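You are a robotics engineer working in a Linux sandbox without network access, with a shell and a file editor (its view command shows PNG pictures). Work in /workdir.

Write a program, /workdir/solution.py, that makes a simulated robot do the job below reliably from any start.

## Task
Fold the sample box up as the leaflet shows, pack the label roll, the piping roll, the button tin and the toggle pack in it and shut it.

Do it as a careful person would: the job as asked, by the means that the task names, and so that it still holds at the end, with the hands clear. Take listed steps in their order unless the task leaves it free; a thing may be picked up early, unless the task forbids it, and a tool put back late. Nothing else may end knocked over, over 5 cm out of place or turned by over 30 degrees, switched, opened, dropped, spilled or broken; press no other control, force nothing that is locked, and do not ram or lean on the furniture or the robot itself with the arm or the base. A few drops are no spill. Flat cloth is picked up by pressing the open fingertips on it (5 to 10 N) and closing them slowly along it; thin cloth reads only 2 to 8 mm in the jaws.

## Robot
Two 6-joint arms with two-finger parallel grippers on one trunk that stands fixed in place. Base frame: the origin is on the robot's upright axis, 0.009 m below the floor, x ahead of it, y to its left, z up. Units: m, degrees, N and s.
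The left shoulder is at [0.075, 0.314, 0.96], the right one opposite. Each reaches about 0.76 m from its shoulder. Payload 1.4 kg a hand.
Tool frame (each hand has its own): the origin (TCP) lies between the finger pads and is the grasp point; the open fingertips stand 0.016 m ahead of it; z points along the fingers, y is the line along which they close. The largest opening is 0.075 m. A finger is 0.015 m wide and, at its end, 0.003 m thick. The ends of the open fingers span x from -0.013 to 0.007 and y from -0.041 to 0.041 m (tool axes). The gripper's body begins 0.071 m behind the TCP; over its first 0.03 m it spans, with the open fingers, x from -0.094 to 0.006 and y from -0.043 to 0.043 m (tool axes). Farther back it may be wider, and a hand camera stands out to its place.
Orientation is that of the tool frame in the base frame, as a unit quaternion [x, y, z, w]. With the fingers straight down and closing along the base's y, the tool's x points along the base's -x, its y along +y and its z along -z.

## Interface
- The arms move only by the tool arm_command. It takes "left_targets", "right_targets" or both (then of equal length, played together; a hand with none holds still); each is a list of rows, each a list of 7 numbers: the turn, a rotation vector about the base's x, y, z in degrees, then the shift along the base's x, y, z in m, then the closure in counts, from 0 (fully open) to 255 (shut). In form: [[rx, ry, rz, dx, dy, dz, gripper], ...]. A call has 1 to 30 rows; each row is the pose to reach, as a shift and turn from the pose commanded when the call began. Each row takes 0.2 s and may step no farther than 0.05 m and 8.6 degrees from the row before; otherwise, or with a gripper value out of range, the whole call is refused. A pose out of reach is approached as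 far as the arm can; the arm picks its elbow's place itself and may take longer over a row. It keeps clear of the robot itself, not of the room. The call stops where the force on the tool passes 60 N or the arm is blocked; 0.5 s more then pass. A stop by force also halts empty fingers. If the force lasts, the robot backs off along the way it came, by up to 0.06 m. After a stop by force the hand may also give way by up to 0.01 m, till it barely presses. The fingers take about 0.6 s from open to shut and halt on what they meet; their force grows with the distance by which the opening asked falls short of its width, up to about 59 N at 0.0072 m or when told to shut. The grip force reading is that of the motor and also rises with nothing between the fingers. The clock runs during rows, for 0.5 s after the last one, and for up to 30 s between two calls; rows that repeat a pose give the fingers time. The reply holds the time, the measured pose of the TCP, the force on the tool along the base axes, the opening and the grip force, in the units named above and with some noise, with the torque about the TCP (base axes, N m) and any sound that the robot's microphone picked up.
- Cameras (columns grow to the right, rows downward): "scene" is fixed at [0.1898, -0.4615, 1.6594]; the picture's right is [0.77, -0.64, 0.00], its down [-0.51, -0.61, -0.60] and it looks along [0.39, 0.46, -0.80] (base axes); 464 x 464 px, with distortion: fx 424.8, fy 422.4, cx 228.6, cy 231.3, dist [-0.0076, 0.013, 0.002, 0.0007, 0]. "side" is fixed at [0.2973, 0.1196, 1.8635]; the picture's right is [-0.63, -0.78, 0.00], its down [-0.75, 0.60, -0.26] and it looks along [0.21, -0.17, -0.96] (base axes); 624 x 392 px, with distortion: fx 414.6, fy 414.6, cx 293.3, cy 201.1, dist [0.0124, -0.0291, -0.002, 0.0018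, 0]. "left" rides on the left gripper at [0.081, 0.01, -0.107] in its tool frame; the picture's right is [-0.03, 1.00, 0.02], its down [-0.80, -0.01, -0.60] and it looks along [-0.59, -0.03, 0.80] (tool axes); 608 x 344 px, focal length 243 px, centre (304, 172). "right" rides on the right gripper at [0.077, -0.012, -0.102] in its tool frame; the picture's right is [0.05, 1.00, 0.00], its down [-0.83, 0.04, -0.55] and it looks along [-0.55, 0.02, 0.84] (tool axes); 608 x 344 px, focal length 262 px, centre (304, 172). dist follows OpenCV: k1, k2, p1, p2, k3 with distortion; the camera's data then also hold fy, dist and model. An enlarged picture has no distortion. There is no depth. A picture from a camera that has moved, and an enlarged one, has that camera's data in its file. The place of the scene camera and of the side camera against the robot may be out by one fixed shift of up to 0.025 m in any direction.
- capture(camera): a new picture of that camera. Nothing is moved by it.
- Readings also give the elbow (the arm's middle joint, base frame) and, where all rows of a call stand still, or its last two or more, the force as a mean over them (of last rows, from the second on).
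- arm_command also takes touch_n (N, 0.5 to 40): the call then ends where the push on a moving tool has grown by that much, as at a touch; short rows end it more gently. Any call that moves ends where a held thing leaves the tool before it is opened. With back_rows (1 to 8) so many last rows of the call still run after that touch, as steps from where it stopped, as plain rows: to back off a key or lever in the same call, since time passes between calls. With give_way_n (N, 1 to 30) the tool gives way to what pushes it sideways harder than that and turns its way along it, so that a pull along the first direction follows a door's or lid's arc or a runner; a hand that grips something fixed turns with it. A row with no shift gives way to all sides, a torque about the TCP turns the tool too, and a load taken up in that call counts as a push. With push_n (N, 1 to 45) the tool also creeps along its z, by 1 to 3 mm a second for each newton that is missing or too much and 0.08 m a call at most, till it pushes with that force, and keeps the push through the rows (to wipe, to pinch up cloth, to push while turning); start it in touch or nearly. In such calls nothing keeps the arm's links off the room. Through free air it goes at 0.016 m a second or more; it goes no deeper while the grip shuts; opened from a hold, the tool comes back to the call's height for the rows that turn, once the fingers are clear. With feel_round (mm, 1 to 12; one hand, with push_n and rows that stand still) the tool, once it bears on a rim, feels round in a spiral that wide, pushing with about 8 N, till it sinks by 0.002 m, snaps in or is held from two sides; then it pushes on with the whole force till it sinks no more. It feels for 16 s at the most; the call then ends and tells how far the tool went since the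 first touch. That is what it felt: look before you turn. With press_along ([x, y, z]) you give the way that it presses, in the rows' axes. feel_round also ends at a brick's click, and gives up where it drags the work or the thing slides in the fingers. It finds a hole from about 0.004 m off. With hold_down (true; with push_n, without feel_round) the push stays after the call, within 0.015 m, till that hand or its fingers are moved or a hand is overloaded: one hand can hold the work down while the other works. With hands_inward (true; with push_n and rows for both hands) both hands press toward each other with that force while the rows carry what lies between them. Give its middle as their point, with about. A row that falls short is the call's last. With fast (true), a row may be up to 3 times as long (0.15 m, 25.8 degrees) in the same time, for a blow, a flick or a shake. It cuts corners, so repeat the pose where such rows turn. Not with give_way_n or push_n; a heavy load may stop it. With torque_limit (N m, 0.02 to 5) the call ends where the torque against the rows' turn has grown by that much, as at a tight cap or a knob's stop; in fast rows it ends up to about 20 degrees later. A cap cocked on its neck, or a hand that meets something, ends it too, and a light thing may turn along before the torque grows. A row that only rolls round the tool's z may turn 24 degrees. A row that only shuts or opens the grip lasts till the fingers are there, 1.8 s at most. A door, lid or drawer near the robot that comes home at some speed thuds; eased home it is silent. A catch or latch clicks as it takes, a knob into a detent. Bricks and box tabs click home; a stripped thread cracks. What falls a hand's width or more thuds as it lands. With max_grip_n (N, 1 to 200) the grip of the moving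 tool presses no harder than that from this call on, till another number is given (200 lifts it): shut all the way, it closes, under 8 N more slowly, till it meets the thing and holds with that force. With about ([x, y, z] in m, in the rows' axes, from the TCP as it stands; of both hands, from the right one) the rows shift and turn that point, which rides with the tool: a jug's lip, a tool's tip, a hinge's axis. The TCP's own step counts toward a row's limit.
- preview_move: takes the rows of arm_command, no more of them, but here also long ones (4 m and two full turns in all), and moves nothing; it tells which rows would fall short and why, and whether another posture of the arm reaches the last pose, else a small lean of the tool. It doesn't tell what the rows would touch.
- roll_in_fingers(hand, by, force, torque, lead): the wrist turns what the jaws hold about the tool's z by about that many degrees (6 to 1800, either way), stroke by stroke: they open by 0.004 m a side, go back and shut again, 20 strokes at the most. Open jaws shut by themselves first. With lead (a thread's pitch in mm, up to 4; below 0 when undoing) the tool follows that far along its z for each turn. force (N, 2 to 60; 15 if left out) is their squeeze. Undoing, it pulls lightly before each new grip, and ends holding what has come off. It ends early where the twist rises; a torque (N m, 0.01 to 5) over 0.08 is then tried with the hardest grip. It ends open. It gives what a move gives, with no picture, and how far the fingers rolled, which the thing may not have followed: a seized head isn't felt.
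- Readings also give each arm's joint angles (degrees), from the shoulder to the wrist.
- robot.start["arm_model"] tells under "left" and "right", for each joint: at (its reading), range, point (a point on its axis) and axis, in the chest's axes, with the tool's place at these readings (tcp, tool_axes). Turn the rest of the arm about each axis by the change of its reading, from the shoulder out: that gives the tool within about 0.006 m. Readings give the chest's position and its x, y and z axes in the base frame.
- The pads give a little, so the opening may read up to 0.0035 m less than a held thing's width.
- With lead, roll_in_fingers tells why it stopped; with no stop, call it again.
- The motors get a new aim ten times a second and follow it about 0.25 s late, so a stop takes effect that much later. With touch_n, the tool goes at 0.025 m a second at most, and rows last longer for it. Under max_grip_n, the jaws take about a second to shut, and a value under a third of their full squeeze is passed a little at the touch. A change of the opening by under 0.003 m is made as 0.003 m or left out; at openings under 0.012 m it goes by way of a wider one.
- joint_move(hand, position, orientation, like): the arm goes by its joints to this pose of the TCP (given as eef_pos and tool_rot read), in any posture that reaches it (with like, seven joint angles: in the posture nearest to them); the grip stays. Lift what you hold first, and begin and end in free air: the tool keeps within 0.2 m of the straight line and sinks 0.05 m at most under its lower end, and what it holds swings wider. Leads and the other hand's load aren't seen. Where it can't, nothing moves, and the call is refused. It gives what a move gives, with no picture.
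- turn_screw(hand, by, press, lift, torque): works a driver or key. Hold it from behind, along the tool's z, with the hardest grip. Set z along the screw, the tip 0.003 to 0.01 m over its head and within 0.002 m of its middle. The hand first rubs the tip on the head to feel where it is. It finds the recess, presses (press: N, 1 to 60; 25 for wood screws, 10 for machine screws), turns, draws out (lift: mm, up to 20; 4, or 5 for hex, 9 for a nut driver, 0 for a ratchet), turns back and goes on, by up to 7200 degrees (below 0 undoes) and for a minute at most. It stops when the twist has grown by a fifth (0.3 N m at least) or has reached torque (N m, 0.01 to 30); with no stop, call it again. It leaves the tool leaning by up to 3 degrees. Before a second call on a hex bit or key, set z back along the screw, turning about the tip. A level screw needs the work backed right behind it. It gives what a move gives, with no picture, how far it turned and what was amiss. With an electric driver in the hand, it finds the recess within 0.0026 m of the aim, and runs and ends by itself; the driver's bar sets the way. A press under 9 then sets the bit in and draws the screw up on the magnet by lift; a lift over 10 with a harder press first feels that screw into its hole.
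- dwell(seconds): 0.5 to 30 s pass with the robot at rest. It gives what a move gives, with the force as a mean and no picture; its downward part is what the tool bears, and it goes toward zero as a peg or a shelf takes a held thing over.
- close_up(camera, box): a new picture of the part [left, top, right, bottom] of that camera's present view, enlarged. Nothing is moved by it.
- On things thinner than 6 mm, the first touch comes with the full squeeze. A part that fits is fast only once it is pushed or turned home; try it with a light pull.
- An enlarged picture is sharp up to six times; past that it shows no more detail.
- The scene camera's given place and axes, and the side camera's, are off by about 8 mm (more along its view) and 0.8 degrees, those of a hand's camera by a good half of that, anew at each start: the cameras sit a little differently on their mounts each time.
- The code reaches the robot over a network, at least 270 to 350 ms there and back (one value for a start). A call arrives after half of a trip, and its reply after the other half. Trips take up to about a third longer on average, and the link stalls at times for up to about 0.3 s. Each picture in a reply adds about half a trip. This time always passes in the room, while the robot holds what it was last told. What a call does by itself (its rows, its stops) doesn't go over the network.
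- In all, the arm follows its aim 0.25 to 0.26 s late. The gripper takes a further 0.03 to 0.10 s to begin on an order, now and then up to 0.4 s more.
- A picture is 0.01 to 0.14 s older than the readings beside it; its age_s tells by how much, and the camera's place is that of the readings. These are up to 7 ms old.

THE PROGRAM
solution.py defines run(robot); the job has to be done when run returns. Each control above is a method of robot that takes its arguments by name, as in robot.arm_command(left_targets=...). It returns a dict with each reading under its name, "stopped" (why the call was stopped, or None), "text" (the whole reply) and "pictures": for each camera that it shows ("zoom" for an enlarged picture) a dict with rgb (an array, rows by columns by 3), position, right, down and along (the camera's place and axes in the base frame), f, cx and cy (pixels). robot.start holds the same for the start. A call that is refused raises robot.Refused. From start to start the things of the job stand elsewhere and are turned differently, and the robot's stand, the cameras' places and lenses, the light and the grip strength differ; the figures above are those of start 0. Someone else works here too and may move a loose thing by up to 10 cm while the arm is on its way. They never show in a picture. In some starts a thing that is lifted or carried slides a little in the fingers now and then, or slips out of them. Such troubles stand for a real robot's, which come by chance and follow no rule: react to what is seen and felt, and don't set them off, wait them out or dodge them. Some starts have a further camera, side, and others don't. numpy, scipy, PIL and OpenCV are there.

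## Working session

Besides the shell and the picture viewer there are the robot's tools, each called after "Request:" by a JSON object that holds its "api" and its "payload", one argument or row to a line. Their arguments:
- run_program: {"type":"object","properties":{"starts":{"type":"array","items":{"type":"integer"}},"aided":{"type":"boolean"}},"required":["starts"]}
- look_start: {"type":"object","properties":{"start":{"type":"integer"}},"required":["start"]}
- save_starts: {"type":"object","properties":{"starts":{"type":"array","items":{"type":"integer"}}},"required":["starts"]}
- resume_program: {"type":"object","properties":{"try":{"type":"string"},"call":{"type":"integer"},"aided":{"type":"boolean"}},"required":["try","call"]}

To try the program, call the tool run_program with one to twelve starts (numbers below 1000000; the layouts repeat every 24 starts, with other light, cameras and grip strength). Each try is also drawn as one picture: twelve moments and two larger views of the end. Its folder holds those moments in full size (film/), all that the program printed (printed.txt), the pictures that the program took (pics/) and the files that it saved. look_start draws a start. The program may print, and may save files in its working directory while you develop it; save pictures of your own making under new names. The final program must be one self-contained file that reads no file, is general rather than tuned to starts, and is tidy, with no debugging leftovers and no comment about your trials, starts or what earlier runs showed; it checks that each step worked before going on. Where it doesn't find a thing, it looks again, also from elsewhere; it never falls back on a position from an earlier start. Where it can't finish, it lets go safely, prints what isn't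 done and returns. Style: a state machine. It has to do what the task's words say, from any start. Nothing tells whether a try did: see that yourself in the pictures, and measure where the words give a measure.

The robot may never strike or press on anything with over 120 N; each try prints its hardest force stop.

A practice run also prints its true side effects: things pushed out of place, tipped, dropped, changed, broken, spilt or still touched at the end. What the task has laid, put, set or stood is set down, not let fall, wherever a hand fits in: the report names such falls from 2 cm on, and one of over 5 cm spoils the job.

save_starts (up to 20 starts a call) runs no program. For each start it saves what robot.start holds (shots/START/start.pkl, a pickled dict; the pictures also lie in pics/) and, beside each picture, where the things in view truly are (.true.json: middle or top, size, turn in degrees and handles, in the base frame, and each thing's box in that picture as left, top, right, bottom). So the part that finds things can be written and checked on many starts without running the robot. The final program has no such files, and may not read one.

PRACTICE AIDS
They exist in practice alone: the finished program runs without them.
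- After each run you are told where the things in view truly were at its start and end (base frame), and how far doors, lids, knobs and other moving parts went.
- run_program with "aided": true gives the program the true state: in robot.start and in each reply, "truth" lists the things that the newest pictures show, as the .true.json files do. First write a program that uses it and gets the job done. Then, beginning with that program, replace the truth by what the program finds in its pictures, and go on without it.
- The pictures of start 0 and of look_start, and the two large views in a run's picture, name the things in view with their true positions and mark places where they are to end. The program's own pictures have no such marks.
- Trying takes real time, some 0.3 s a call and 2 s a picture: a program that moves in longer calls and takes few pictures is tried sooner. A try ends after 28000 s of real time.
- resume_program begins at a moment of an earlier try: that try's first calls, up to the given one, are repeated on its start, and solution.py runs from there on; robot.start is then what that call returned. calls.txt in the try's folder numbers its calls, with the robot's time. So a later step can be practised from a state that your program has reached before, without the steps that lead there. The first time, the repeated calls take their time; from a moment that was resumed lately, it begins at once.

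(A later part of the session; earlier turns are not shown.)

```bash
cd /workdir; cat src/z_dev.py; ./build "resume='137_start4023/state209',ticks=3,fails=0,until='fold_wings'"; ls runs | tail -8
```

```text
import sys,pickle,time
from PIL import Image
np.set_printoptions(precision=1,suppress=True,linewidth=220)
class D: q=0;n=0;truth={};seen={};last={};job=None;clock=0
def short(n): return ''.join(w[0] for w in n.split())
def note(r):
    D.seen={t['name'].replace('sample box ','').replace('lid flap','flap').replace('lid wing','wing'):t for t in r.get('truth',[])};D.truth.update(D.seen);D.clock=r.get('clock',D.clock)
def true_box():
    T=D.seen if 'sample box' in D.seen else D.truth
    if 'sample box' not in T: return None
    a=[(0,0)];b=[T['sample box']['centre'][:2]]
    for n in('left side','right side','front wall','back wall'):
        if n in T: a.append(PANELS[n].hinge[:2]);b.append(T[n]['pivot'][:2])
    a=np.array(a)@[1,1j];b=np.array(b)@[1,1j]*1000;k=np.sum((b-b.mean())*np.conj(a-a.mean()))+3000*np.exp(1j*np.radians(T['sample box']['yaw']));k/=abs(k);c=b.mean()-k*a.mean()
    return vec(c.real,c.imag,T['sample box']['centre'][2]*1000,np.degrees(np.angle(k)))
def changes():
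    out=[]
    for n,t in sorted(D.seen.items()):
        if 'now' in t and abs(t['now']-D.last.get(n,0))>1.4: out.append('%s=%.0f'%(short(n),t['now']));D.last[n]=t['now']
    b=true_box()
    if b is not None:
        b=np.r_[b,D.truth['sample box'].get('tilt',0)]
        if abs(b-D.last.get('box',0)).max()>1.9: out.append('box%s'%np.round(b).astype(int));D.last['box']=b
    return ' '.join(out)
def where():
    f=sys._getframe(2)
    while f and (not isinstance(f.f_locals.get('self'),Bench) or f.f_code.co_name=='work'): f=f.f_back
    return '%s:%d'%(f.f_code.co_name,f.f_lineno-f.f_code.co_firstlineno) if f else ''
_call=Arms.call
def call(self,control,**k):
    D.n+=1;r=_call(self,control,**k);note(r)
    if control=='capture':
        p=r['pictures'][k['camera']]
        pickle.dump(dict(p=p,hand=k['camera'],tool=self.read(k['camera']) if k['camera'] in SIDE else None,gap={h:self.gap(h) for h in SIDE},truth=D.truth,box=true_box(),mean=self.belief.mean,cov=self.belief.cov),open('%03d.pkl'%D.n,'wb'));Image.fromarray(p['rgb']).save('%03d.png'%D.n);return r
    ex=[l[:170] for l in r['text'].split('\n') if not l.startswith(('left_','right_','chest','clock','left joints','right joints','stops so far','stopped'))]
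    hs=[]
    for h in SIDE:
        if h+'_targets' in k:
            B=self.belief.box;pt=self.aim[h].point.copy();pt[1]=np.sign(pt[1])*self.gap(h)/2;p=apply(inv(B)@self.here(h).tool,pt)
            if where()[:9]=='tip_front' and pt[1]>5: hs.append(str(np.round(apply(inv(B)@self.here(h).tool,pt*[1,-1,1])).astype(int)))
            if p[2]<100: hs.append('%s%s g%.0f/%.0f'%(h[0],np.round(p).astype(int),self.gap(h),r[h+'_finger_force'])+(' F%s'%np.round(B[:3,:3].T@self.aim[h].push).astype(int) if norm(self.aim[h].push)>.5 else ''))
    print(D.n,where(),*hs,'|',changes(),*([str(r['stopped']).replace('stopped in ','').replace('the held thing ','')[:70]] if r['stopped'] else []),*ex,file=D.log)
    return r
Arms.call=call
_refine=OutlineFit.refine
def refine(self,s):
    r=_refine(self,s);D.q=max(D.q,r[0]);return r
OutlineFit.refine=refine
_see=Belief.see_box
def see(self,view,search=False):
    D.q=0;t=time.process_time();tip=lambda:apply(inv(self.box)@self.true_pose(view.hand,view.tool),TIP);a=tip();ok=_see(self,view,search);b=true_box()
    e=['%s%+.0f'%(short(n),self.angle(n)-D.seen[n]['now']) for n in FOLDS if n in D.seen and abs(self.angle(n)-D.seen[n]['now'])>2.5]
    if b is None: e=['%s=%.0f'%(short(n),self.angle(n)) for n in FOLDS if abs(self.angle(n)-D.last.get(n,0))>2];D.last.update({n:self.angle(n) for n in FOLDS if abs(self.angle(n)-D.last.get(n,0))>2})
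    print(D.n,'SEE' if ok else 'MISS',view.hand[0],'search'*search,'q%.2f'%D.q,'moved',np.round(tip()-a).astype(int),'err' if b is not None else 'box',np.round(self.mean[:4] if b is None else wrap(self.mean[:4]-b)).astype(int),*e,file=D.log);return ok
Belief.see_box=see
_tips=Belief.see_fingertips
def tips(self,view,gap):
    ok=_tips(self,view,gap);print(D.n,'TIPS',ok,self.mean[self.mount[view.hand]],file=D.log);return ok
Belief.see_fingertips=tips
_sight=sight
def sight(b,views,thing,*a):
    r=_sight(b,views,thing,*a);t=D.truth.get(thing);print(D.n,'SIGHT',thing,'%.2f'%r.likeness,r.place,'' if not t else r.place-1000*vec(*t['centre'][:2]),file=D.log);return r
_bring=Bench.bring
def bring(self,needs,usual):
    r=_bring(self,needs,usual);print(D.n,'BRING',r,self.belief.mean[[0,1,3]].round(),*[h[0]+str([int(self.ease(h,t,self.belief.box)) for t in ts]).replace(' ','') for h,ts in needs.items() if h in SIDE],'all %.0f'%self.ease_of(needs),'crowd %.0f'%self.crowding(self.belief.mean[[0,1,3]]),file=D.log);return r
Bench.bring=bring
_crease=Job.crease
def crease(self,hand,stance,furthest):
    f=stance[0];a=self.belief.angle(f);print(D.n,'STROKE',hand,*stance,'%.0f'%a,file=D.log);_crease(self,hand,stance,furthest)
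    D.idle=0 if self.belief.angle(f)>max(a+2,8) else getattr(D,'idle',0)+1
    if D.idle>=CFG.get('idle',4): raise KeyError('no progress')
Job.crease=crease
def plain(o):
    if isinstance(o,(Job,Belief,Arms,Desk)): return ('obj',type(o).__name__,{k:plain(v) for k,v in o.__dict__.items() if k!='robot' and not(k=='belief' and isinstance(o,Arms))})
    if isinstance(o,(Way,Sighting)): return ('nt',type(o).__name__,list(o))
    if type(o) is dict: return {k:plain(v) for k,v in o.items()}
    return o
def rich(o):
    if type(o) is tuple and len(o)==3 and type(o[0]) is str and o[0]=='obj': r=object.__new__(globals()[o[1]]);r.__dict__.update(rich(o[2]));return r
    if type(o) is tuple and len(o)==3 and type(o[0]) is str and o[0]=='nt': return globals()[o[1]](*o[2])
    if type(o) is dict: return {k:rich(v) for k,v in o.items()}
    return o
def run(robot):
    import traceback
    D.log=open('log.txt','w',1);cfg=dict(CFG);state=cfg.get('state','survey');job=Job(robot)
    if robot.start['clock']>0:
        j,state,D.n,D.truth,D.last=min((pickle.load(open('/workdir/runs/'+f,'rb')) for f in cfg['resume'].split()),key=lambda s:abs(rich(s[0]).arms.reply['clock']-robot.start['clock'])+1000*sum(norm(vec(*rich(s[0]).arms.reply[h+'_eef_pos'])-robot.start[h+'_eef_pos']) for h in SIDE if h+'_eef_pos' in robot.start));j=rich(j);job.arms.__dict__.update(j.__dict__.pop('arms').__dict__);job.__dict__.update(j.__dict__);job.arms.belief=job.belief;job.arms.reply=robot.start;state=cfg.get('state',state)
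    note(robot.start);D.job=job;fails=0;count=Counter();upset=cfg.get('upset',False)
    for tick in range(cfg.get('ticks',150)):
        pickle.dump((plain(job),state,D.n,D.truth,D.last),open('state%d'%D.n,'wb'));print('==',state,D.n,'t%.0f'%D.clock,file=D.log)
        count[state]+=1
        if state is None or state==cfg.get('until') or count[state]>{'shut':6,'raise_back':8,'pack':12}.get(state,40): break
        try:
            if upset: job.recover()
            upset=False;state=getattr(job,state)()
        except (Trouble,robot.Refused) as e:
            print('TROUBLE',e,file=D.log);fails+=1;upset=True
            if fails>cfg.get('fails',0): break
        except Exception: traceback.print_exc(file=D.log);break
    else: pickle.dump((plain(job),state,D.n,D.truth,D.last),open('state%d'%D.n,'wb'));print('== end',state,D.n,file=D.log)
    if state is None: job.let_go()
def snap(job,name,centre=ZERO):
    r=job.arms.robot;ims=[]
    for cam in('scene','side'):
        try: p=r.capture(camera=cam)['pictures'][cam]
        except Exception: continue
        d=apply(job.belief.box,centre)/1000-p['position'];u,v=[p['f']*(d@p[k])/(d@p['along'])+p[c] for k,c in(('right','cx'),('down','cy'))]
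        ims.append(cv2.resize(r.close_up(camera=cam,box=[int(u-55),int(v-55),int(u+55),int(v+55)])['pictures']['zoom']['rgb'],(608,608)));D.n+=2
    top=np.hstack((ims*2)[:2]);D.n+=2
    Image.fromarray(np.vstack([top,np.hstack([r.capture(camera=h)['pictures'][h]['rgb'] for h in SIDE])])).save(name+'.png')
136_start4025
136_start4028
136_start4030
136_start4031
136_start4032
137_start4023
138_start4023
139_start4023
```

Request:
{"api": "resume_program", "payload": {
  "try": "137_start4023",
  "call": 209,
  "aided": true
}}

```text
start 4023: the program ran to its end; ended at 794 s after 65 calls; force stops 0; side effects: none; picture: runs/140_start4023/film.png
truly, at the start (base frame, m): sample box middle [0.412, -0.092, 0.743], turned -107.0 degrees; label roll middle [0.37, 0.152, 0.751]; sample box inside top [0.413, -0.093, 0.745], turned -107.0 degrees; piping roll middle [0.351, -0.339, 0.751]; button tin middle [0.464, -0.282, 0.751], turned -98.0 degrees; toggle pack middle [0.433, 0.093, 0.751], turned 139.0 degrees; sample box left front ear middle [0.351, 0.041, 0.743], turned to -0.0 degrees (shut 90.0, open 0.0); sample box right side middle [0.379, -0.198, 0.743], turned to 0.0 degrees (shut 90.0, open 0.0); sample box right front ear middle [0.286, -0.169, 0.743], turned to -0.0 degrees (shut 90.0, open 0.0); sample box right back ear middle [0.47, -0.225, 0.743], turned to 0.0 degrees (shut 90.0, open 0.0); sample box left side middle [0.444, 0.013, 0.743], turned to 0.0 degrees (shut 90.0, open 0.0); sample box inner wall middle [0.27, -0.048, 0.743], turned to 0.0 degrees (shut 90.0, open 0.0); sample box wall top middle [0.295, -0.056, 0.743], turned to -0.0 degrees (shut 90.0, open 0.0); sample box front wall middle [0.321, -0.064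, 0.743], turned to -0.0 degrees (shut 90.0, open 0.0); sample box back wall middle [0.503, -0.121, 0.743], turned to -0.0 degrees (shut 90.0, open 0.0); sample box right lid wing middle [0.562, -0.243, 0.743], turned to 0.0 degrees (shut 90.0, open 0.0)
truly, at the end (base frame, m): sample box middle [0.436, 0.027, 0.743], turned -99.0 degrees; label roll middle [0.371, 0.353, 0.751]; sample box inside top [0.437, 0.027, 0.745], turned -99.0 degrees; piping roll middle [0.351, -0.339, 0.751]; button tin middle [0.464, -0.282, 0.751], turned -98.0 degrees; toggle pack middle [0.472, 0.354, 0.751], turned -172.0 degrees; sample box wall top middle [0.368, 0.038, 0.791], turned to 85.0 degrees (shut 90.0, open 0.0); sample box left side middle [0.449, 0.113, 0.767], turned to 89.8 degrees (shut 90.0, open 0.0); sample box right front ear middle [0.359, -0.019, 0.767], turned to 89.6 degrees (shut 90.0, open 0.0); sample box left front ear middle [0.377, 0.094, 0.767], turned to 89.6 degrees (shut 90.0, open 0.0); sample box inner wall middle [0.372, 0.037, 0.768], turned to 94.1 degrees (shut 90.0, open 0.0); sample box front wall middle [0.365, 0.038, 0.767], turned to 89.4 degrees (shut 90.0, open 0.0); sample box right side middle [0.422, -0.059, 0.767], turned to 88.9 degrees (shut 90.0, open 0.0); sample box left back ear middle [0.512, 0.076, 0.767], turned to 89.6 degrees (shut 90.0, open 0.0); sample box right back ear middle [0.493, -0.043, 0.767], turned to 90.9 degrees (shut 90.0, open 0.0); sample box back wall middle [0.53, 0.013, 0.743], turned to -0.0 degrees (shut 90.0, open 0.0)
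truly, parts that move: sample box left front ear turns from 90 (shut) to 0 (open) degrees: -0 at the start, -0.8 to 148.8 on the way, 89.6 at the end; sample box right side turns from 90 (shut) to 0 (open) degrees: 0 at the start, 0 to 135.4 on the way, 88.9 at the end; sample box right front ear turns from 90 (shut) to 0 (open) degrees: -0 at the start, -2.1 to 148.4 on the way, 89.6 at the end; sample box right back ear turns from 90 (shut) to 0 (open) degrees: 0 at the start, -2.1 to 154.9 on the way, 90.9 at the end; sample box left side turns from 90 (shut) to 0 (open) degrees: 0 at the start, 0 to 134.6 on the way, 89.8 at the end; sample box inner wall turns from 90 (shut) to 0 (open) degrees: 0 at the start, 0 to 101.7 on the way, 94.1 at the end; sample box wall top turns from 90 (shut) to 0 (open) degrees: -0 at the start, -0 to 97.5 on the way, 85 at the end; sample box front wall turns from 90 (shut) to 0 (open) degrees: -0 at the start, -0 to 91.3 on the way, 89.4 at the end
```

```bash
cd /workdir; grep -E "push_top|tip_front|pinch_front|lock_front|SEE|MISS" runs/140_start4023/log.txt | cut -c1-200 | head -60; echo; grep -E "tip_front" runs/137_start4023/log.txt | cut -c1-200 | head -20
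```

```text
211 SEE l  q0.94 moved [ 0 -3 -1] err [-13   5  -1   1]
216 SEE r  q0.96 moved [-1  2  0] err [-13   5   0   0]
217 tip_front:8 r[  51 -173   12] g0/38 F[0 1 0] | 
218 tip_front:10 r[ 46 -88  78] g0/38 F[0 2 0] | fw=76 iw=8 lfe=89 wt=9
219 tip_front:10 r[ 46 -68  78] g0/39 F[0 2 0] | fw=90 iw=5 rfe=91 wt=6
220 push_top:5 r[ 47 -67  79] g0/38 F[0 3 0] | 
221 push_top:5 r[ 47 -64  78] g0/39 F[ 0  3 -1] | iw=7 wt=9
222 push_top:5 r[ 47 -62  78] g0/39 F[ 0  4 -2] | iw=9 lfe=94 wt=12
223 push_top:5 r[ 47 -60  77] g0/39 F[ 0  4 -2] | iw=10 lfe=100 rfe=93 wt=14
224 push_top:5 r[ 47 -57  76] g0/39 F[ 0  5 -3] | lfe=107 rfe=95 wt=17
225 push_top:5 r[ 46 -55  75] g0/39 F[ 0  5 -4] | wt=23
226 push_top:5 r[ 46 -51  72] g0/39 F[ 0  5 -4] | wt=33
227 push_top:5 r[ 46 -47  68] g0/39 F[ 0  5 -5] | iw=12 rfe=98 wt=44
228 tip_front:14 r[ 45 -52  71] g0/38 F[ 0  1 -2] | iw=8 wt=39
229 tip_front:18 r[ 40 -53  70] g0/39 F[ 0  1 -2] | lfe=100 rfe=96
230 tip_front:19 [ 98 -40  34] r[ 47 -49  70] g63/1 F[ 0  1 -2] | lfe=96 wt=41
231 tip_front:20 [ 91 -41  32] r[ 49 -49  68] g56/3 F[-2  2 -2] | iw=10 lfe=93 rfe=94 rs=92 wt=44
232 tip_front:21 [ 90 -39  28] r[ 50 -46  62] g53/2 F[-3  2 -3] | wt=56 row 3 (right hand): left the tool; the commanded pose is now the measu
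233 tip_front:21 | 
234 tip_front:21 | 
235 tip_front:21 l[-86  30  23] g2/55 F[  0  -2 -20] [ 90 -39  27] r[ 50 -46  62] g53/3 F[-3  2 -3] | 
236 tip_front:21 [ 89 -38  30] r[ 50 -45  58] g49/4 F[-5  2 -4] | lfe=90 wt=66 row 3 (right hand): left the tool; the commanded pose is now the measu
237 tip_front:21 | 
238 tip_front:21 | 
239 tip_front:21 l[-86  29  22] g2/55 F[  0  -2 -20] [ 88 -37  31] r[ 49 -44  59] g49/2 F[-5  2 -4] | 
240 tip_front:21 [ 88 -37  30] r[ 48 -43  53] g46/3 F[-5  2 -4] | iw=25 wt=71
241 tip_front:21 [ 87 -24  32] r[ 47 -31  49] g44/2 F[-5  2 -4] | iw=31 rfe=90 wt=73
242 tip_front:21 [ 87 -25  32] r[ 47 -31  49] g44/2 F[-5  2 -5] | fw=89
243 pinch_front:3 r[ 45 -33  47] g58/0 F[ 0  0 -4] | fw=86 iw=26 rs=88 wt=85
244 pinch_front:4 r[ 50 -34  48] g0/41 F[ 0  0 -4] | fw=85 wt=87
245 pinch_front:7 r[ 54 -35  43] g60/0 F[ 0  0 -4] | wt=90
246 pinch_front:8 r[ 50 -35  43] g60/0 F[ 0  0 -4] | 
247 pinch_front:9 r[ 49 -38  45] g60/0 F[ 0  0 -4] | iw=24 box[437  26 743 -98   0]
248 pinch_front:10 r[ 50 -39  41] g57/0 F[ 0  0 -4] | iw=28
249 pinch_front:10 r[ 47 -38  37] g57/0 F[-1  0 -5] | iw=34 wt=88
250 pinch_front:10 r[ 45 -38  30] g57/1 F[-1  0 -5] | fw=87 iw=39 wt=92
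251 pinch_front:10 r[ 45 -38  31] g58/1 F[ 0 -1 -4] | iw=35 wt=95
252 pinch_front:10 r[ 46 -39  33] g58/1 F[ 0 -2 -2] | iw=34
253 pinch_front:13 r[ 54 -45   9] g30/2 F[ 0  0 -8] | iw=59 rs=90 wt=98
254 pinch_front:14 r[ 55 -46   7] g30/3 F[ 1 -1 -4] | 
255 pinch_front:14 r[ 55 -48   6] g28/5 F[ 1 -2 -2] | fw=89 iw=61
256 pinch_front:14 r[ 55 -54   7] g25/0 F[-1 -1 -3] | iw=86 rs=88 wt=80 row 2 (right hand): left the tool; the commanded pose is now the measu
257 pinch_front:14 | 
258 pinch_front:14 | 
259 pinch_front:14 l[-87  29  23] g2/55 F[  0  -2 -20] r[ 54 -54   6] g26/1 F[-1 -1 -3] | 
260 pinch_front:15 r[ 53 -65   7] g9/6 F[ 0  0 -3] | iw=102 wt=79 row 6 (right hand): left the tool; the commanded pose is now the measu
261 pinch_front:15 | 
262 pinch_front:15 | 
263 pinch_front:15 l[-88  29  23] g2/55 F[  0  -2 -20] r[ 53 -66   7] g9/6 F[ 0  0 -3] | 
264 pinch_front:16 r[ 53 -66   7] g8/54 F[ 0  0 -3] | 
268 lock_front:3 l[-79 -68  63] g0/42 | 
269 lock_front:4 l[-65 -66  48] g0/40 F[  0   0 -16] | 
270 lock_front:7 r[ 51 -64   7] g12/0 F[ 0  0 -3] | iw=94 wt=85 heard: click, click
271 lock_front:8 r[ 51 -33   8] g75/0 F[ 0  0 -3] | 
272 lock_front:9 l[-126  -41   75] g0/41 | 
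273 lock_front:10 | 
274 SEE r  q0.97 moved [2 3 0] err [-16   3   0   1]

217 tip_front:8 r[  50 -173   13] g0/38 F[0 1 0] | 
218 tip_front:10 r[ 47 -88  78] g0/39 F[0 2 0] | fw=76 iw=8 lfe=89 wt=9
219 tip_front:10 r[ 47 -67  79] g0/38 F[0 2 0] | fw=90 iw=5 rfe=91 wt=6
220 tip_front:15 r[ 47 -66  78] g0/39 F[ 0  2 -1] | 
221 tip_front:15 r[ 47 -63  77] g0/39 F[ 0  3 -1] | iw=8 lfe=93 wt=10
222 tip_front:15 r[ 47 -59  76] g0/39 F[ 0  4 -1] | iw=10 lfe=102 rfe=94 wt=14
223 tip_front:15 r[ 47 -51  72] g0/38 F[ 0  5 -2] | lfe=109 rfe=96 wt=31
224 tip_front:15 r[ 42 -31  72] g0/39 F[ 0  5 -2] | iw=14 rfe=99 wt=49
225 tip_front:15 r[ 40 -30  72] g0/39 F[-1  4 -3] | rs=81
226 tip_front:16 r[ 39 -38  76] g0/38 F[ 0  1 -2] | iw=10 lfe=93 rfe=97
227 tip_front:20 r[ 39 -44  73] g0/39 F[ 0  1 -2] | iw=8 lfe=91 wt=45
228 tip_front:21 [ 99 -38  33] r[ 48 -47  68] g63/0 F[ 0  1 -2] | wt=47
229 tip_front:22 [ 90 -40  31] r[ 50 -47  67] g54/1 F[-1  1 -2] | rfe=90 rs=92 wt=49
230 tip_front:23 [ 89 -39  27] r[ 48 -46  62] g55/1 F[-2  1 -2] | iw=10 wt=58
231 tip_front:23 [ 89 -38  30] r[ 49 -44  59] g50/3 F[-4  2 -2] | wt=66 row 3 (right hand): left the tool; the commanded pose is now the measu
232 tip_front:23 | 
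233 tip_front:23 | 
234 tip_front:23 l[-88  28  21] g2/56 F[  0  -2 -20] [ 88 -37  30] r[ 48 -43  59] g50/2 F[-4  2 -2] | 
235 tip_front:23 [ 88 -36  30] r[ 47 -42  53] g47/3 F[-5  2 -4] | iw=24 wt=70
236 tip_front:23 [ 87 -25  31] r[ 47 -31  49] g45/2 F[-5  2 -4] | iw=31 lfe=90 wt=72
```

```bash
cd /workdir && cat src/b_box.py
```

```text
# ----------------------------------------------------------------------------------------- the box

Panel = namedtuple("Panel", "parent hinge outward length outline")
HALF_CARD = 1.5


def lay_out_panels():
    """The panels of the flat blank, each after the one that it hangs on."""
    middle = {
        "floor": (None, 0, 1, [(86.45, -71.7), (86.45, 71.7)]),
        "front wall": ("floor", -71.7, -1, [(88.3, -118.6), (88.3, -76), (86.5, -71.7)]),
        "wall top": ("front wall", -118.6, -1, [(84, -125.2), (84, -118.6)]),
        "inner wall": ("wall top", -125.2, -1,
                       [(30.5, -169), (31.5, -171.5), (64, -171.5), (65, -169), (81.2, -169), (84, -125.2)]),
        "back wall": ("floor", 71.7, 1, [(86.6, 71.7), (86.6, 118.3)]),
        "lid": ("back wall", 118.3, 1, [(83, 118.3), (83, 251.5)]),
        "flap": ("lid", 251.5, 1, [(77, 251.5), (65.5, 289.7)]),
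    }
    paired = {
        "side": ("floor", (86.45, 0), X, [(86.45, -68.3), (133.9, -68.3), (133.9, 68.3), (86.45, 68.3)]),
        "front ear": ("side", (110, -68.3), -Y,
                      [(90, -68.3), (90, -126.7), (122, -126.7), (132, -107.4), (132, -68.3)]),
        "back ear": ("side", (110, 68.3), Y, [(90, 68.3), (132, 68.3), (132, 102.5), (122, 121.5), (90, 121.5)]),
        "wing": ("lid", (81.7, 192), X,
                 [(81.7, 124.6), (91, 127.5), (99, 133), (107, 143), (121, 167), (121, 229), (81.7, 243.5)]),
    }
    panels = {}

    def add(name, parent, hinge, outward, outline):
        outline = np.c_[outline, np.zeros(len(outline))]
        panels[name] = Panel(parent, hinge, outward, ((outline - hinge) @ outward).max(), outline)

    for name, (parent, y, sense, half) in middle.items():
        add(name, parent, y * Y, sense * Y, np.r_[half, vec(*half[::-1]) * [-1, 1]])
    for (side, sense), (name, (parent, hinge, outward, outline)) in product(FLANK.items(), paired.items()):
        add(f"{side} {name}", parent if parent in middle else f"{side} {parent}", vec(*hinge, 0) * [sense, 1, 1],
            outward * [sense, 1, 1], vec(*outline[::sense]) * [sense, 1])
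    return panels


def sample_edges():
    """Points along both rims of every panel's edges: panel number, place, direction and face."""
    rows = []
    for number, panel in enumerate(PANELS.values()):
        for start, end in zip(panel.outline, np.roll(panel.outline, -1, 0)):
            count = int(norm(end - start) / 5)
            for index, face in product(range(count), (1, -1)):
                place = start + (end - start) * (index + 0.5) / count + face * HALF_CARD * Z
                rows.append((number, place, unit(end - start), face * Z))
    return [np.array(column) for column in zip(*rows)]


FLANK = {"right": 1, "left": -1}
PANELS = lay_out_panels()
FOLDS = list(PANELS)[1:]
EDGE_PANEL, EDGE_PLACE, EDGE_ALONG, EDGE_FACE = sample_edges()
EDGE_OUT = np.cross(EDGE_ALONG, Z)


def fold_pose(panel, angle):
    turn = rot(angle * vec(panel.outward[1], -panel.outward[0], 0))
    return pose(panel.hinge - turn @ panel.hinge, turn)


def panel_poses(floor, angles):
    """Where each panel is, given the floor's pose and the angles of the folds."""
    poses = {"floor": floor}
    for name, angle in zip(FOLDS, angles):
        poses[name] = poses[PANELS[name].parent] @ fold_pose(PANELS[name], angle)
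    return np.array(list(poses.values()))


def folded(name, place, *angles):
    """Where a place of the flat blank gets to, given the angles of the folds from the floor out to its panel."""
    for angle in reversed(angles):
        place, name = apply(fold_pose(PANELS[name], angle), place), PANELS[name].parent
    return place


# ------------------------------------------------------------------------------------------ seeing

class View:
    """A picture of a hand camera, with the pose that the arm read when it was taken."""

    def __init__(self, hand, picture, tool):
        self.hand, self.tool = hand, tool
        self.rgb = picture["rgb"].astype(np.float32)
        self.focal, self.centre = picture["f"], vec(picture["cx"], picture["cy"]) - 0.5
        self.size = vec(*self.rgb.shape[1::-1])
        left, _, right = np.linalg.svd(np.c_[picture["right"], picture["down"], picture["along"]])
        self.mount = inv(tool) @ pose(1000 * vec(*picture["position"]), left @ right)
        smooth = cv2.GaussianBlur(self.rgb, (0, 0), 0.8) + 4
        like_table = np.log(cv2.blur(smooth, (9, 9))) @ vec(-1.3, 2.2, -0.4)
        white = np.median(smooth[like_table >= np.percentile(like_table, 82)], axis=0)
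        self.colour = smooth / white
        self.warmth = (self.rgb / white) @ vec(1, -0.5, -0.5)
        self.card = (np.log(self.colour) @ vec(2, -1, -1) > 0.28) & (self.colour[..., 0] > 0.25)
        self.dark = ~self.card & (self.colour[..., 1] < 0.5)

    def pixels(self, points):
        """The pixels of points that are given in the camera's frame."""
        return self.centre + self.focal * points[..., :2] / np.maximum(points[..., 2:], 10)

    def shows(self, pixels, border=2):
        return ((pixels >= border) & (pixels <= self.size - 1 - border)).all(-1)


def sample(image, pixels, order=1):
    return map_coordinates(image, [pixels[..., 1], pixels[..., 0]], order=order, mode="nearest")


def silhouette(view, poses, shrink=1):
    """The mask that the panels, posed in the camera's frame, cover in the picture."""
    mask = np.zeros(view.card[::shrink, ::shrink].shape, np.uint8)
    for frame, panel in zip(poses, PANELS.values()):
        corners = view.pixels(apply(frame, panel.outline)) / shrink
        cv2.fillPoly(mask, [np.round(8 * corners).astype(np.int32)], 1, shift=3)
    return mask > 0


def edge_points(poses, chosen, places=EDGE_PLACE):
    frames = poses[EDGE_PANEL[chosen]]
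    return np.einsum("nij,nj->ni", frames[:, :3, :3], places[chosen]) + frames[:, :3, 3]


def match_outline(view, poses, reach):
    """Seeks the card's edge within reach pixels across the outline that the model should show.

    Gives the edge samples that were matched, their normals, the pixels found and how many were sought.
    """
    every = np.arange(len(EDGE_PANEL))
    points = edge_points(poses, every)
    along, out, face = (edge_points(poses, every, EDGE_PLACE + step) - points
                        for step in (EDGE_ALONG, EDGE_OUT, EDGE_FACE))
    pixels = view.pixels(points)
    normals = unit(view.pixels(points + along) - pixels + 1e-9)[:, ::-1] * [1, -1]
    normals *= np.sign(((view.pixels(points + out + face) - pixels) * normals).sum(1))[:, None]
    covered = silhouette(view, poses)
    free = ~(sample(covered, pixels + 2 * normals, 0) | sample(covered, pixels + 6 * normals, 0))
    grazed = (points * out).sum(1) * (points * face).sum(1) < 0
    hidden = sample(view.dark, pixels + 4 * normals, 0) | sample(view.dark, pixels - 4 * normals, 0)
    chosen = every[grazed & free & ~hidden & view.shows(pixels, 5) & (points[:, 2] > 30)]
    pixels, normals = pixels[chosen], normals[chosen]

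    offsets = np.arange(-reach - 2, reach + 2.1, 0.5)
    lines = pixels[:, None] + offsets[:, None] * normals[:, None]
    fall = -2 * gaussian_filter1d(sample(view.warmth, lines), 2, axis=1, order=1)
    beyond = lines + 4 * normals[:, None]
    usable = view.shows(lines) & (abs(offsets) <= reach) & ~sample(view.dark | view.card, beyond, 0)
    best = np.clip(np.argmax(fall * usable * np.exp(-0.5 * (offsets / reach) ** 2), 1), 1, len(offsets) - 2)
    rows = np.arange(len(best))
    before, peak, after = (fall[rows, best + step] for step in (-1, 0, 1))
    fine = np.clip(0.5 * (before - after) / np.minimum(before - 2 * peak + after, -1e-6), -1, 1)
    found = pixels + (offsets[best] + 0.5 * fine)[:, None] * normals
    good = (peak > 0.012) & usable[rows, best]
    return chosen[good], normals[good], found[good], len(chosen)


def find_fingertip(view, tip):
    """The pixel of a fingertip that is expected at this point of the tool, or None."""
    side, from_tool = np.sign(tip[1]), inv(view.mount)
    across, along = side * np.arange(-16, 16, 0.1), np.arange(-40, 35, 0.2)
    grid = view.pixels(apply(from_tool, tip + along[:, None, None] * Z + across[:, None] * Y)).astype(np.float32)
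    patch = cv2.remap(view.rgb.max(2), grid[..., 0], grid[..., 1], cv2.INTER_CUBIC)
    finger_level, ground_level = np.percentile(patch[:20], 8), np.median(patch[-150:])
    for _ in range(2):
        dark = cv2.morphologyEx((patch < (finger_level + ground_level) / 2).astype(np.uint8), cv2.MORPH_OPEN,
                                cv2.getStructuringElement(cv2.MORPH_ELLIPSE, (11, 11)))
        labels = cv2.connectedComponents(dark)[1]
        if not labels[0].any():
            return None
        finger = labels == np.bincount(labels[0][labels[0] > 0]).argmax()
        end = np.nonzero(finger.any(1))[0].max()
        if not 110 <= end <= len(along) - 20:
            return None
        middle = int(np.nonzero(finger[end - 25:end - 8])[1].mean())
        finger_level = np.median(patch[end - 55:end - 25][finger[end - 55:end - 25]])
        ground_level = np.percentile(patch[end - 20:end + 18, max(0, middle - 35):middle + 35], 65)
    rows = np.arange(end - 110, end - 20)
    rise = gaussian_filter1d(patch[rows], 5, axis=1, order=1)
    rim = len(across) - 1 - finger[rows, ::-1].argmax(1)
    rim = np.argmax(rise * (abs(np.arange(len(across)) - rim[:, None]) <= 10), 1)
    straight = np.ones(len(rows), bool)
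    for tolerance in (8, 5, 3):
        line = np.polyfit(rows[straight] - rows.mean(), rim[straight], 1)
        straight = abs(np.polyval(line, rows - rows.mean()) - rim) < tolerance
        if straight.mean() < 0.7:
            return None
    if not 15 < finger[end - 25:end - 8].sum(1).mean() < 62:
        return None
    return view.pixels(apply(from_tool, tip + vec(0, across[0] + side * (0.1 * line[1] - 3.6), along[end])))


def error_modes(hand, tool):
    """The ways in which the tool's true pose departs from its reading, one column each, at their usual size."""
    joints = joints_for(hand, tool)
    _, pivots, axes = chain(hand, joints)
    by_joint = np.r_[np.radians(np.cross(axes, tool[:3, 3] - pivots)).T, axes.T]
    by_base = np.eye(6)
    by_base[:3, 3:] = np.radians(np.cross(np.eye(3), tool[:3, 3] - pivots[0])).T
    ripples = [by_joint * vec(1, 1, 1, 2, 2, 2) * 0.14 * np.exp(-((joints - centre) / 30) ** 2)
               for centre in range(-150, 181, 30)]
    return np.hstack([by_joint * vec(1, 1, 1, 2, 2, 2), by_base * vec(3, 3, 3, 0.3, 0.3, 0.3),
                      by_joint * weight_torques(hand, joints) * vec(0, 0.1, 0.2, 1, 2, 0), *ripples])


class Belief:
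    """One Kalman filter over the box's pose and folds, the cameras' mounts and the arms' reading errors."""

    BOX, PLANAR, MODES = 4 + len(FOLDS), [0, 1, 3], 90
    JITTER = vec(0.5, 0.5, 0.5, 0.25, 0.25, 0.25)
    locked = ()

    def __init__(self):
        spread = [80, 100, 12, 180] + [0.2] * len(FOLDS)
        self.mount, self.arm = {}, {}
        for hand in SIDE:
            self.mount[hand] = np.arange(6) + len(spread)
            self.arm[hand] = np.arange(self.MODES) + len(spread) + 6
            spread += [7, 5, 7, 0.4, 0.4, 0.4] + [1] * self.MODES
        self.mean = np.zeros(len(spread))
        self.mean[:3] = 450, 0, 740
        self.cov = np.diag(np.square(spread))

    @property
    def box(self):
        return flat_pose(*self.mean[:4])

    @property
    def table(self):
        return self.mean[2] - HALF_CARD

    def angle(self, fold):
        return self.mean[4 + FOLDS.index(fold)]

    def doubt(self, fold):
        return np.sqrt(np.diag(self.cov)[4 + FOLDS.index(fold)])

    def expect(self, fold, angle, spread):
        index = 4 + FOLDS.index(fold)
        self.cov[index] = self.cov[:, index] = 0
        self.mean[index], self.cov[index, index] = angle, spread ** 2

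    def lock(self, angles):
        """These folds are held at their angles for good."""
        self.locked = tuple(angles)
        for fold, angle in angles.items():
            self.expect(fold, angle, 1)

    def loosen(self, shift, turn):
        """The box may have slid by about this much."""
        self.cov[self.PLANAR, self.PLANAR] += np.square([shift, shift, turn])

    def unsettle(self, folds, spread):
        """Those of these folds that have been bent may have given by about this much."""
        for fold in folds:
            if self.angle(fold) > 10 and self.doubt(fold) < spread and fold not in self.locked:
                self.expect(fold, self.angle(fold), spread)

    def true_pose(self, hand, read):
        return nudge(read, error_modes(hand, read) @ self.mean[self.arm[hand]])

    def reading_for(self, hand, true):
        read = true
        for _ in range(2):
            read = nudge(true, -error_modes(hand, read) @ self.mean[self.arm[hand]])
        return read

    def camera(self, view):
        return self.true_pose(view.hand, view.tool) @ nudge(view.mount, self.mean[self.mount[view.hand]])

    def see_fingertips(self, view, gap):
        """Learns how the camera sits on the hand from where both fingertips show."""
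        tips = vec(*[(6, side * (gap / 2 + 1.9), 16) for side in (-1, 1)])
        found = [find_fingertip(view, tip) for tip in tips]
        if any(pixel is None for pixel in found):
            return False
        index = self.mount[view.hand]

        def predict(error):
            return view.pixels(apply(inv(nudge(view.mount, error)), tips - [[0, -0.6, 0], [0, 0.6, 0]])).ravel()

        error, cov = self.mean[index], self.cov[np.ix_(index, index)]
        for _ in range(3):
            slope = np.transpose([predict(error + 0.01 * step) - predict(error) for step in np.eye(6)]) / 0.01
            surprise = np.ravel(found) - predict(error) + slope @ (error - self.mean[index])
            weight = inv(slope @ cov @ slope.T + 0.1 * np.eye(4))
            gain = self.cov[:, index] @ slope.T @ weight
            error = self.mean[index] + gain[index] @ surprise
        if surprise @ weight @ surprise > 25:
            return False
        self.mean += gain @ surprise
        self.cov -= gain @ slope @ self.cov[index]
        return True

    def see_box(self, view, search=False):
        """Fits the box's outline in the view and, if that succeeds, learns from it."""
        pick = np.eye(len(self.mean))
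        link = np.vstack([pick[:self.BOX], pick[self.mount[view.hand]],
                          error_modes(view.hand, view.tool) @ pick[self.arm[view.hand]]])
        prior, cov = link @ self.mean, link @ self.cov @ link.T
        cov[-6:, -6:] += np.diag(self.JITTER ** 2)
        fit = OutlineFit(view, prior, cov)
        starts = fit.likely_starts() if search else fit.fold_starts()
        quality, state, left_over = max((fit.refine(start) for start in starts), key=fit.credit)
        if quality < 0.7:
            return False
        gain = self.cov @ link.T @ inv(cov)
        self.mean += gain @ (state - prior)
        self.cov -= gain @ (cov - left_over) @ gain.T
        self.cov = (self.cov + self.cov.T) / 2
        return True


class OutlineFit:
    """Fits a state (box pose, folds, mount error, tool error) with a Gaussian prior to one view."""

    def __init__(self, view, prior, cov):
        self.view, self.prior, self.cov = view, prior, cov

    def poses(self, state):
        camera = nudge(self.view.tool, state[-6:]) @ nudge(self.view.mount, state[-12:-6])
        return panel_poses(inv(camera) @ flat_pose(*state[:4]), state[4:-12])

    def overlap(self, state):
        model, card = silhouette(self.view, self.poses(state), 4), self.view.card[::4, ::4]
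        return np.count_nonzero(model & card) / (1 + np.count_nonzero(model & ~self.view.dark[::4, ::4] | card))

    def credit(self, result):
        """A fit's quality, less a little for folds that are not where they were expected."""
        quality, state, _ = result
        surprise = abs(state - self.prior)[4:Belief.BOX] / np.sqrt(np.diag(self.cov))[4:Belief.BOX]
        return quality - 0.015 * min(surprise.max(), 4)

    def fold_starts(self):
        """The prior, and the same with the folds that are in doubt anywhere from flat to beyond their prior."""
        spread = np.sqrt(np.diag(self.cov))
        spread[:4] = spread[Belief.BOX:] = spread[spread < 6] = 0
        furthest = np.where(spread, self.prior + spread, 0)
        parts = np.linspace(0, 1, int(np.ceil(furthest.max() / 9)))
        return [self.prior, *(np.where(spread, part * furthest, self.prior) for part in parts)]

    def likely_starts(self):
        """A few states whose silhouettes cover the card well, found by random search."""
        random = np.random.default_rng(0)
        spread = np.sqrt(np.diag(self.cov)) * (np.arange(len(self.prior)) < Belief.BOX)

        def best(states, count):
            return sorted(states, key=self.overlap)[-count:]

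        def around(state, scale, count):
            return [state, *(state + scale * random.normal(size=(count, len(state))))]

        starts = best(around(self.prior, spread, 600), 24)
        for scale, kept in ((30, 24), (20, 20), (15, 16), (12, 12), (8, 8), (5, 6), (3, 5)):
            scale = np.minimum(spread / 2, np.where(np.arange(len(spread)) == 3, scale / 2, scale))
            starts = best([best(around(start, scale, 25), 1)[0] for start in starts], kept)
        return starts

    def refine(self, state):
        """Gives the share of the outline that fits, the fitted state and its covariance."""
        view, stiffness, prior = self.view, inv(self.cov), self.prior.copy()
        prior[4:Belief.BOX] = state[4:Belief.BOX]
        for reach in (36, 26, 18, 12, 8, 5, 4, 4):
            chosen, normals, found, sought = match_outline(view, self.poses(state), reach)
            if len(chosen) < 25:
                return 0, state, self.cov

            def misses(trial):
                return ((found - view.pixels(edge_points(self.poses(trial), chosen))) * normals).sum(1)

            miss = misses(state)
            slope = np.transpose([miss - misses(state + 0.01 * step) for step in np.eye(len(state))]) / 0.01
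            move = np.zeros(len(state))
            for _ in range(4):
                weight = (1 + ((miss - slope @ move) / (0.25 * reach)) ** 2) ** -1.5 / (0.4 * reach) ** 2
                information = slope.T @ (slope * weight[:, None]) + stiffness
                move = np.linalg.solve(information, slope.T @ (weight * miss) + stiffness @ (prior - state))
            state = state + move
        return np.count_nonzero(abs(miss - slope @ move) < 2) / max(sought, 50), state, inv(information)
```

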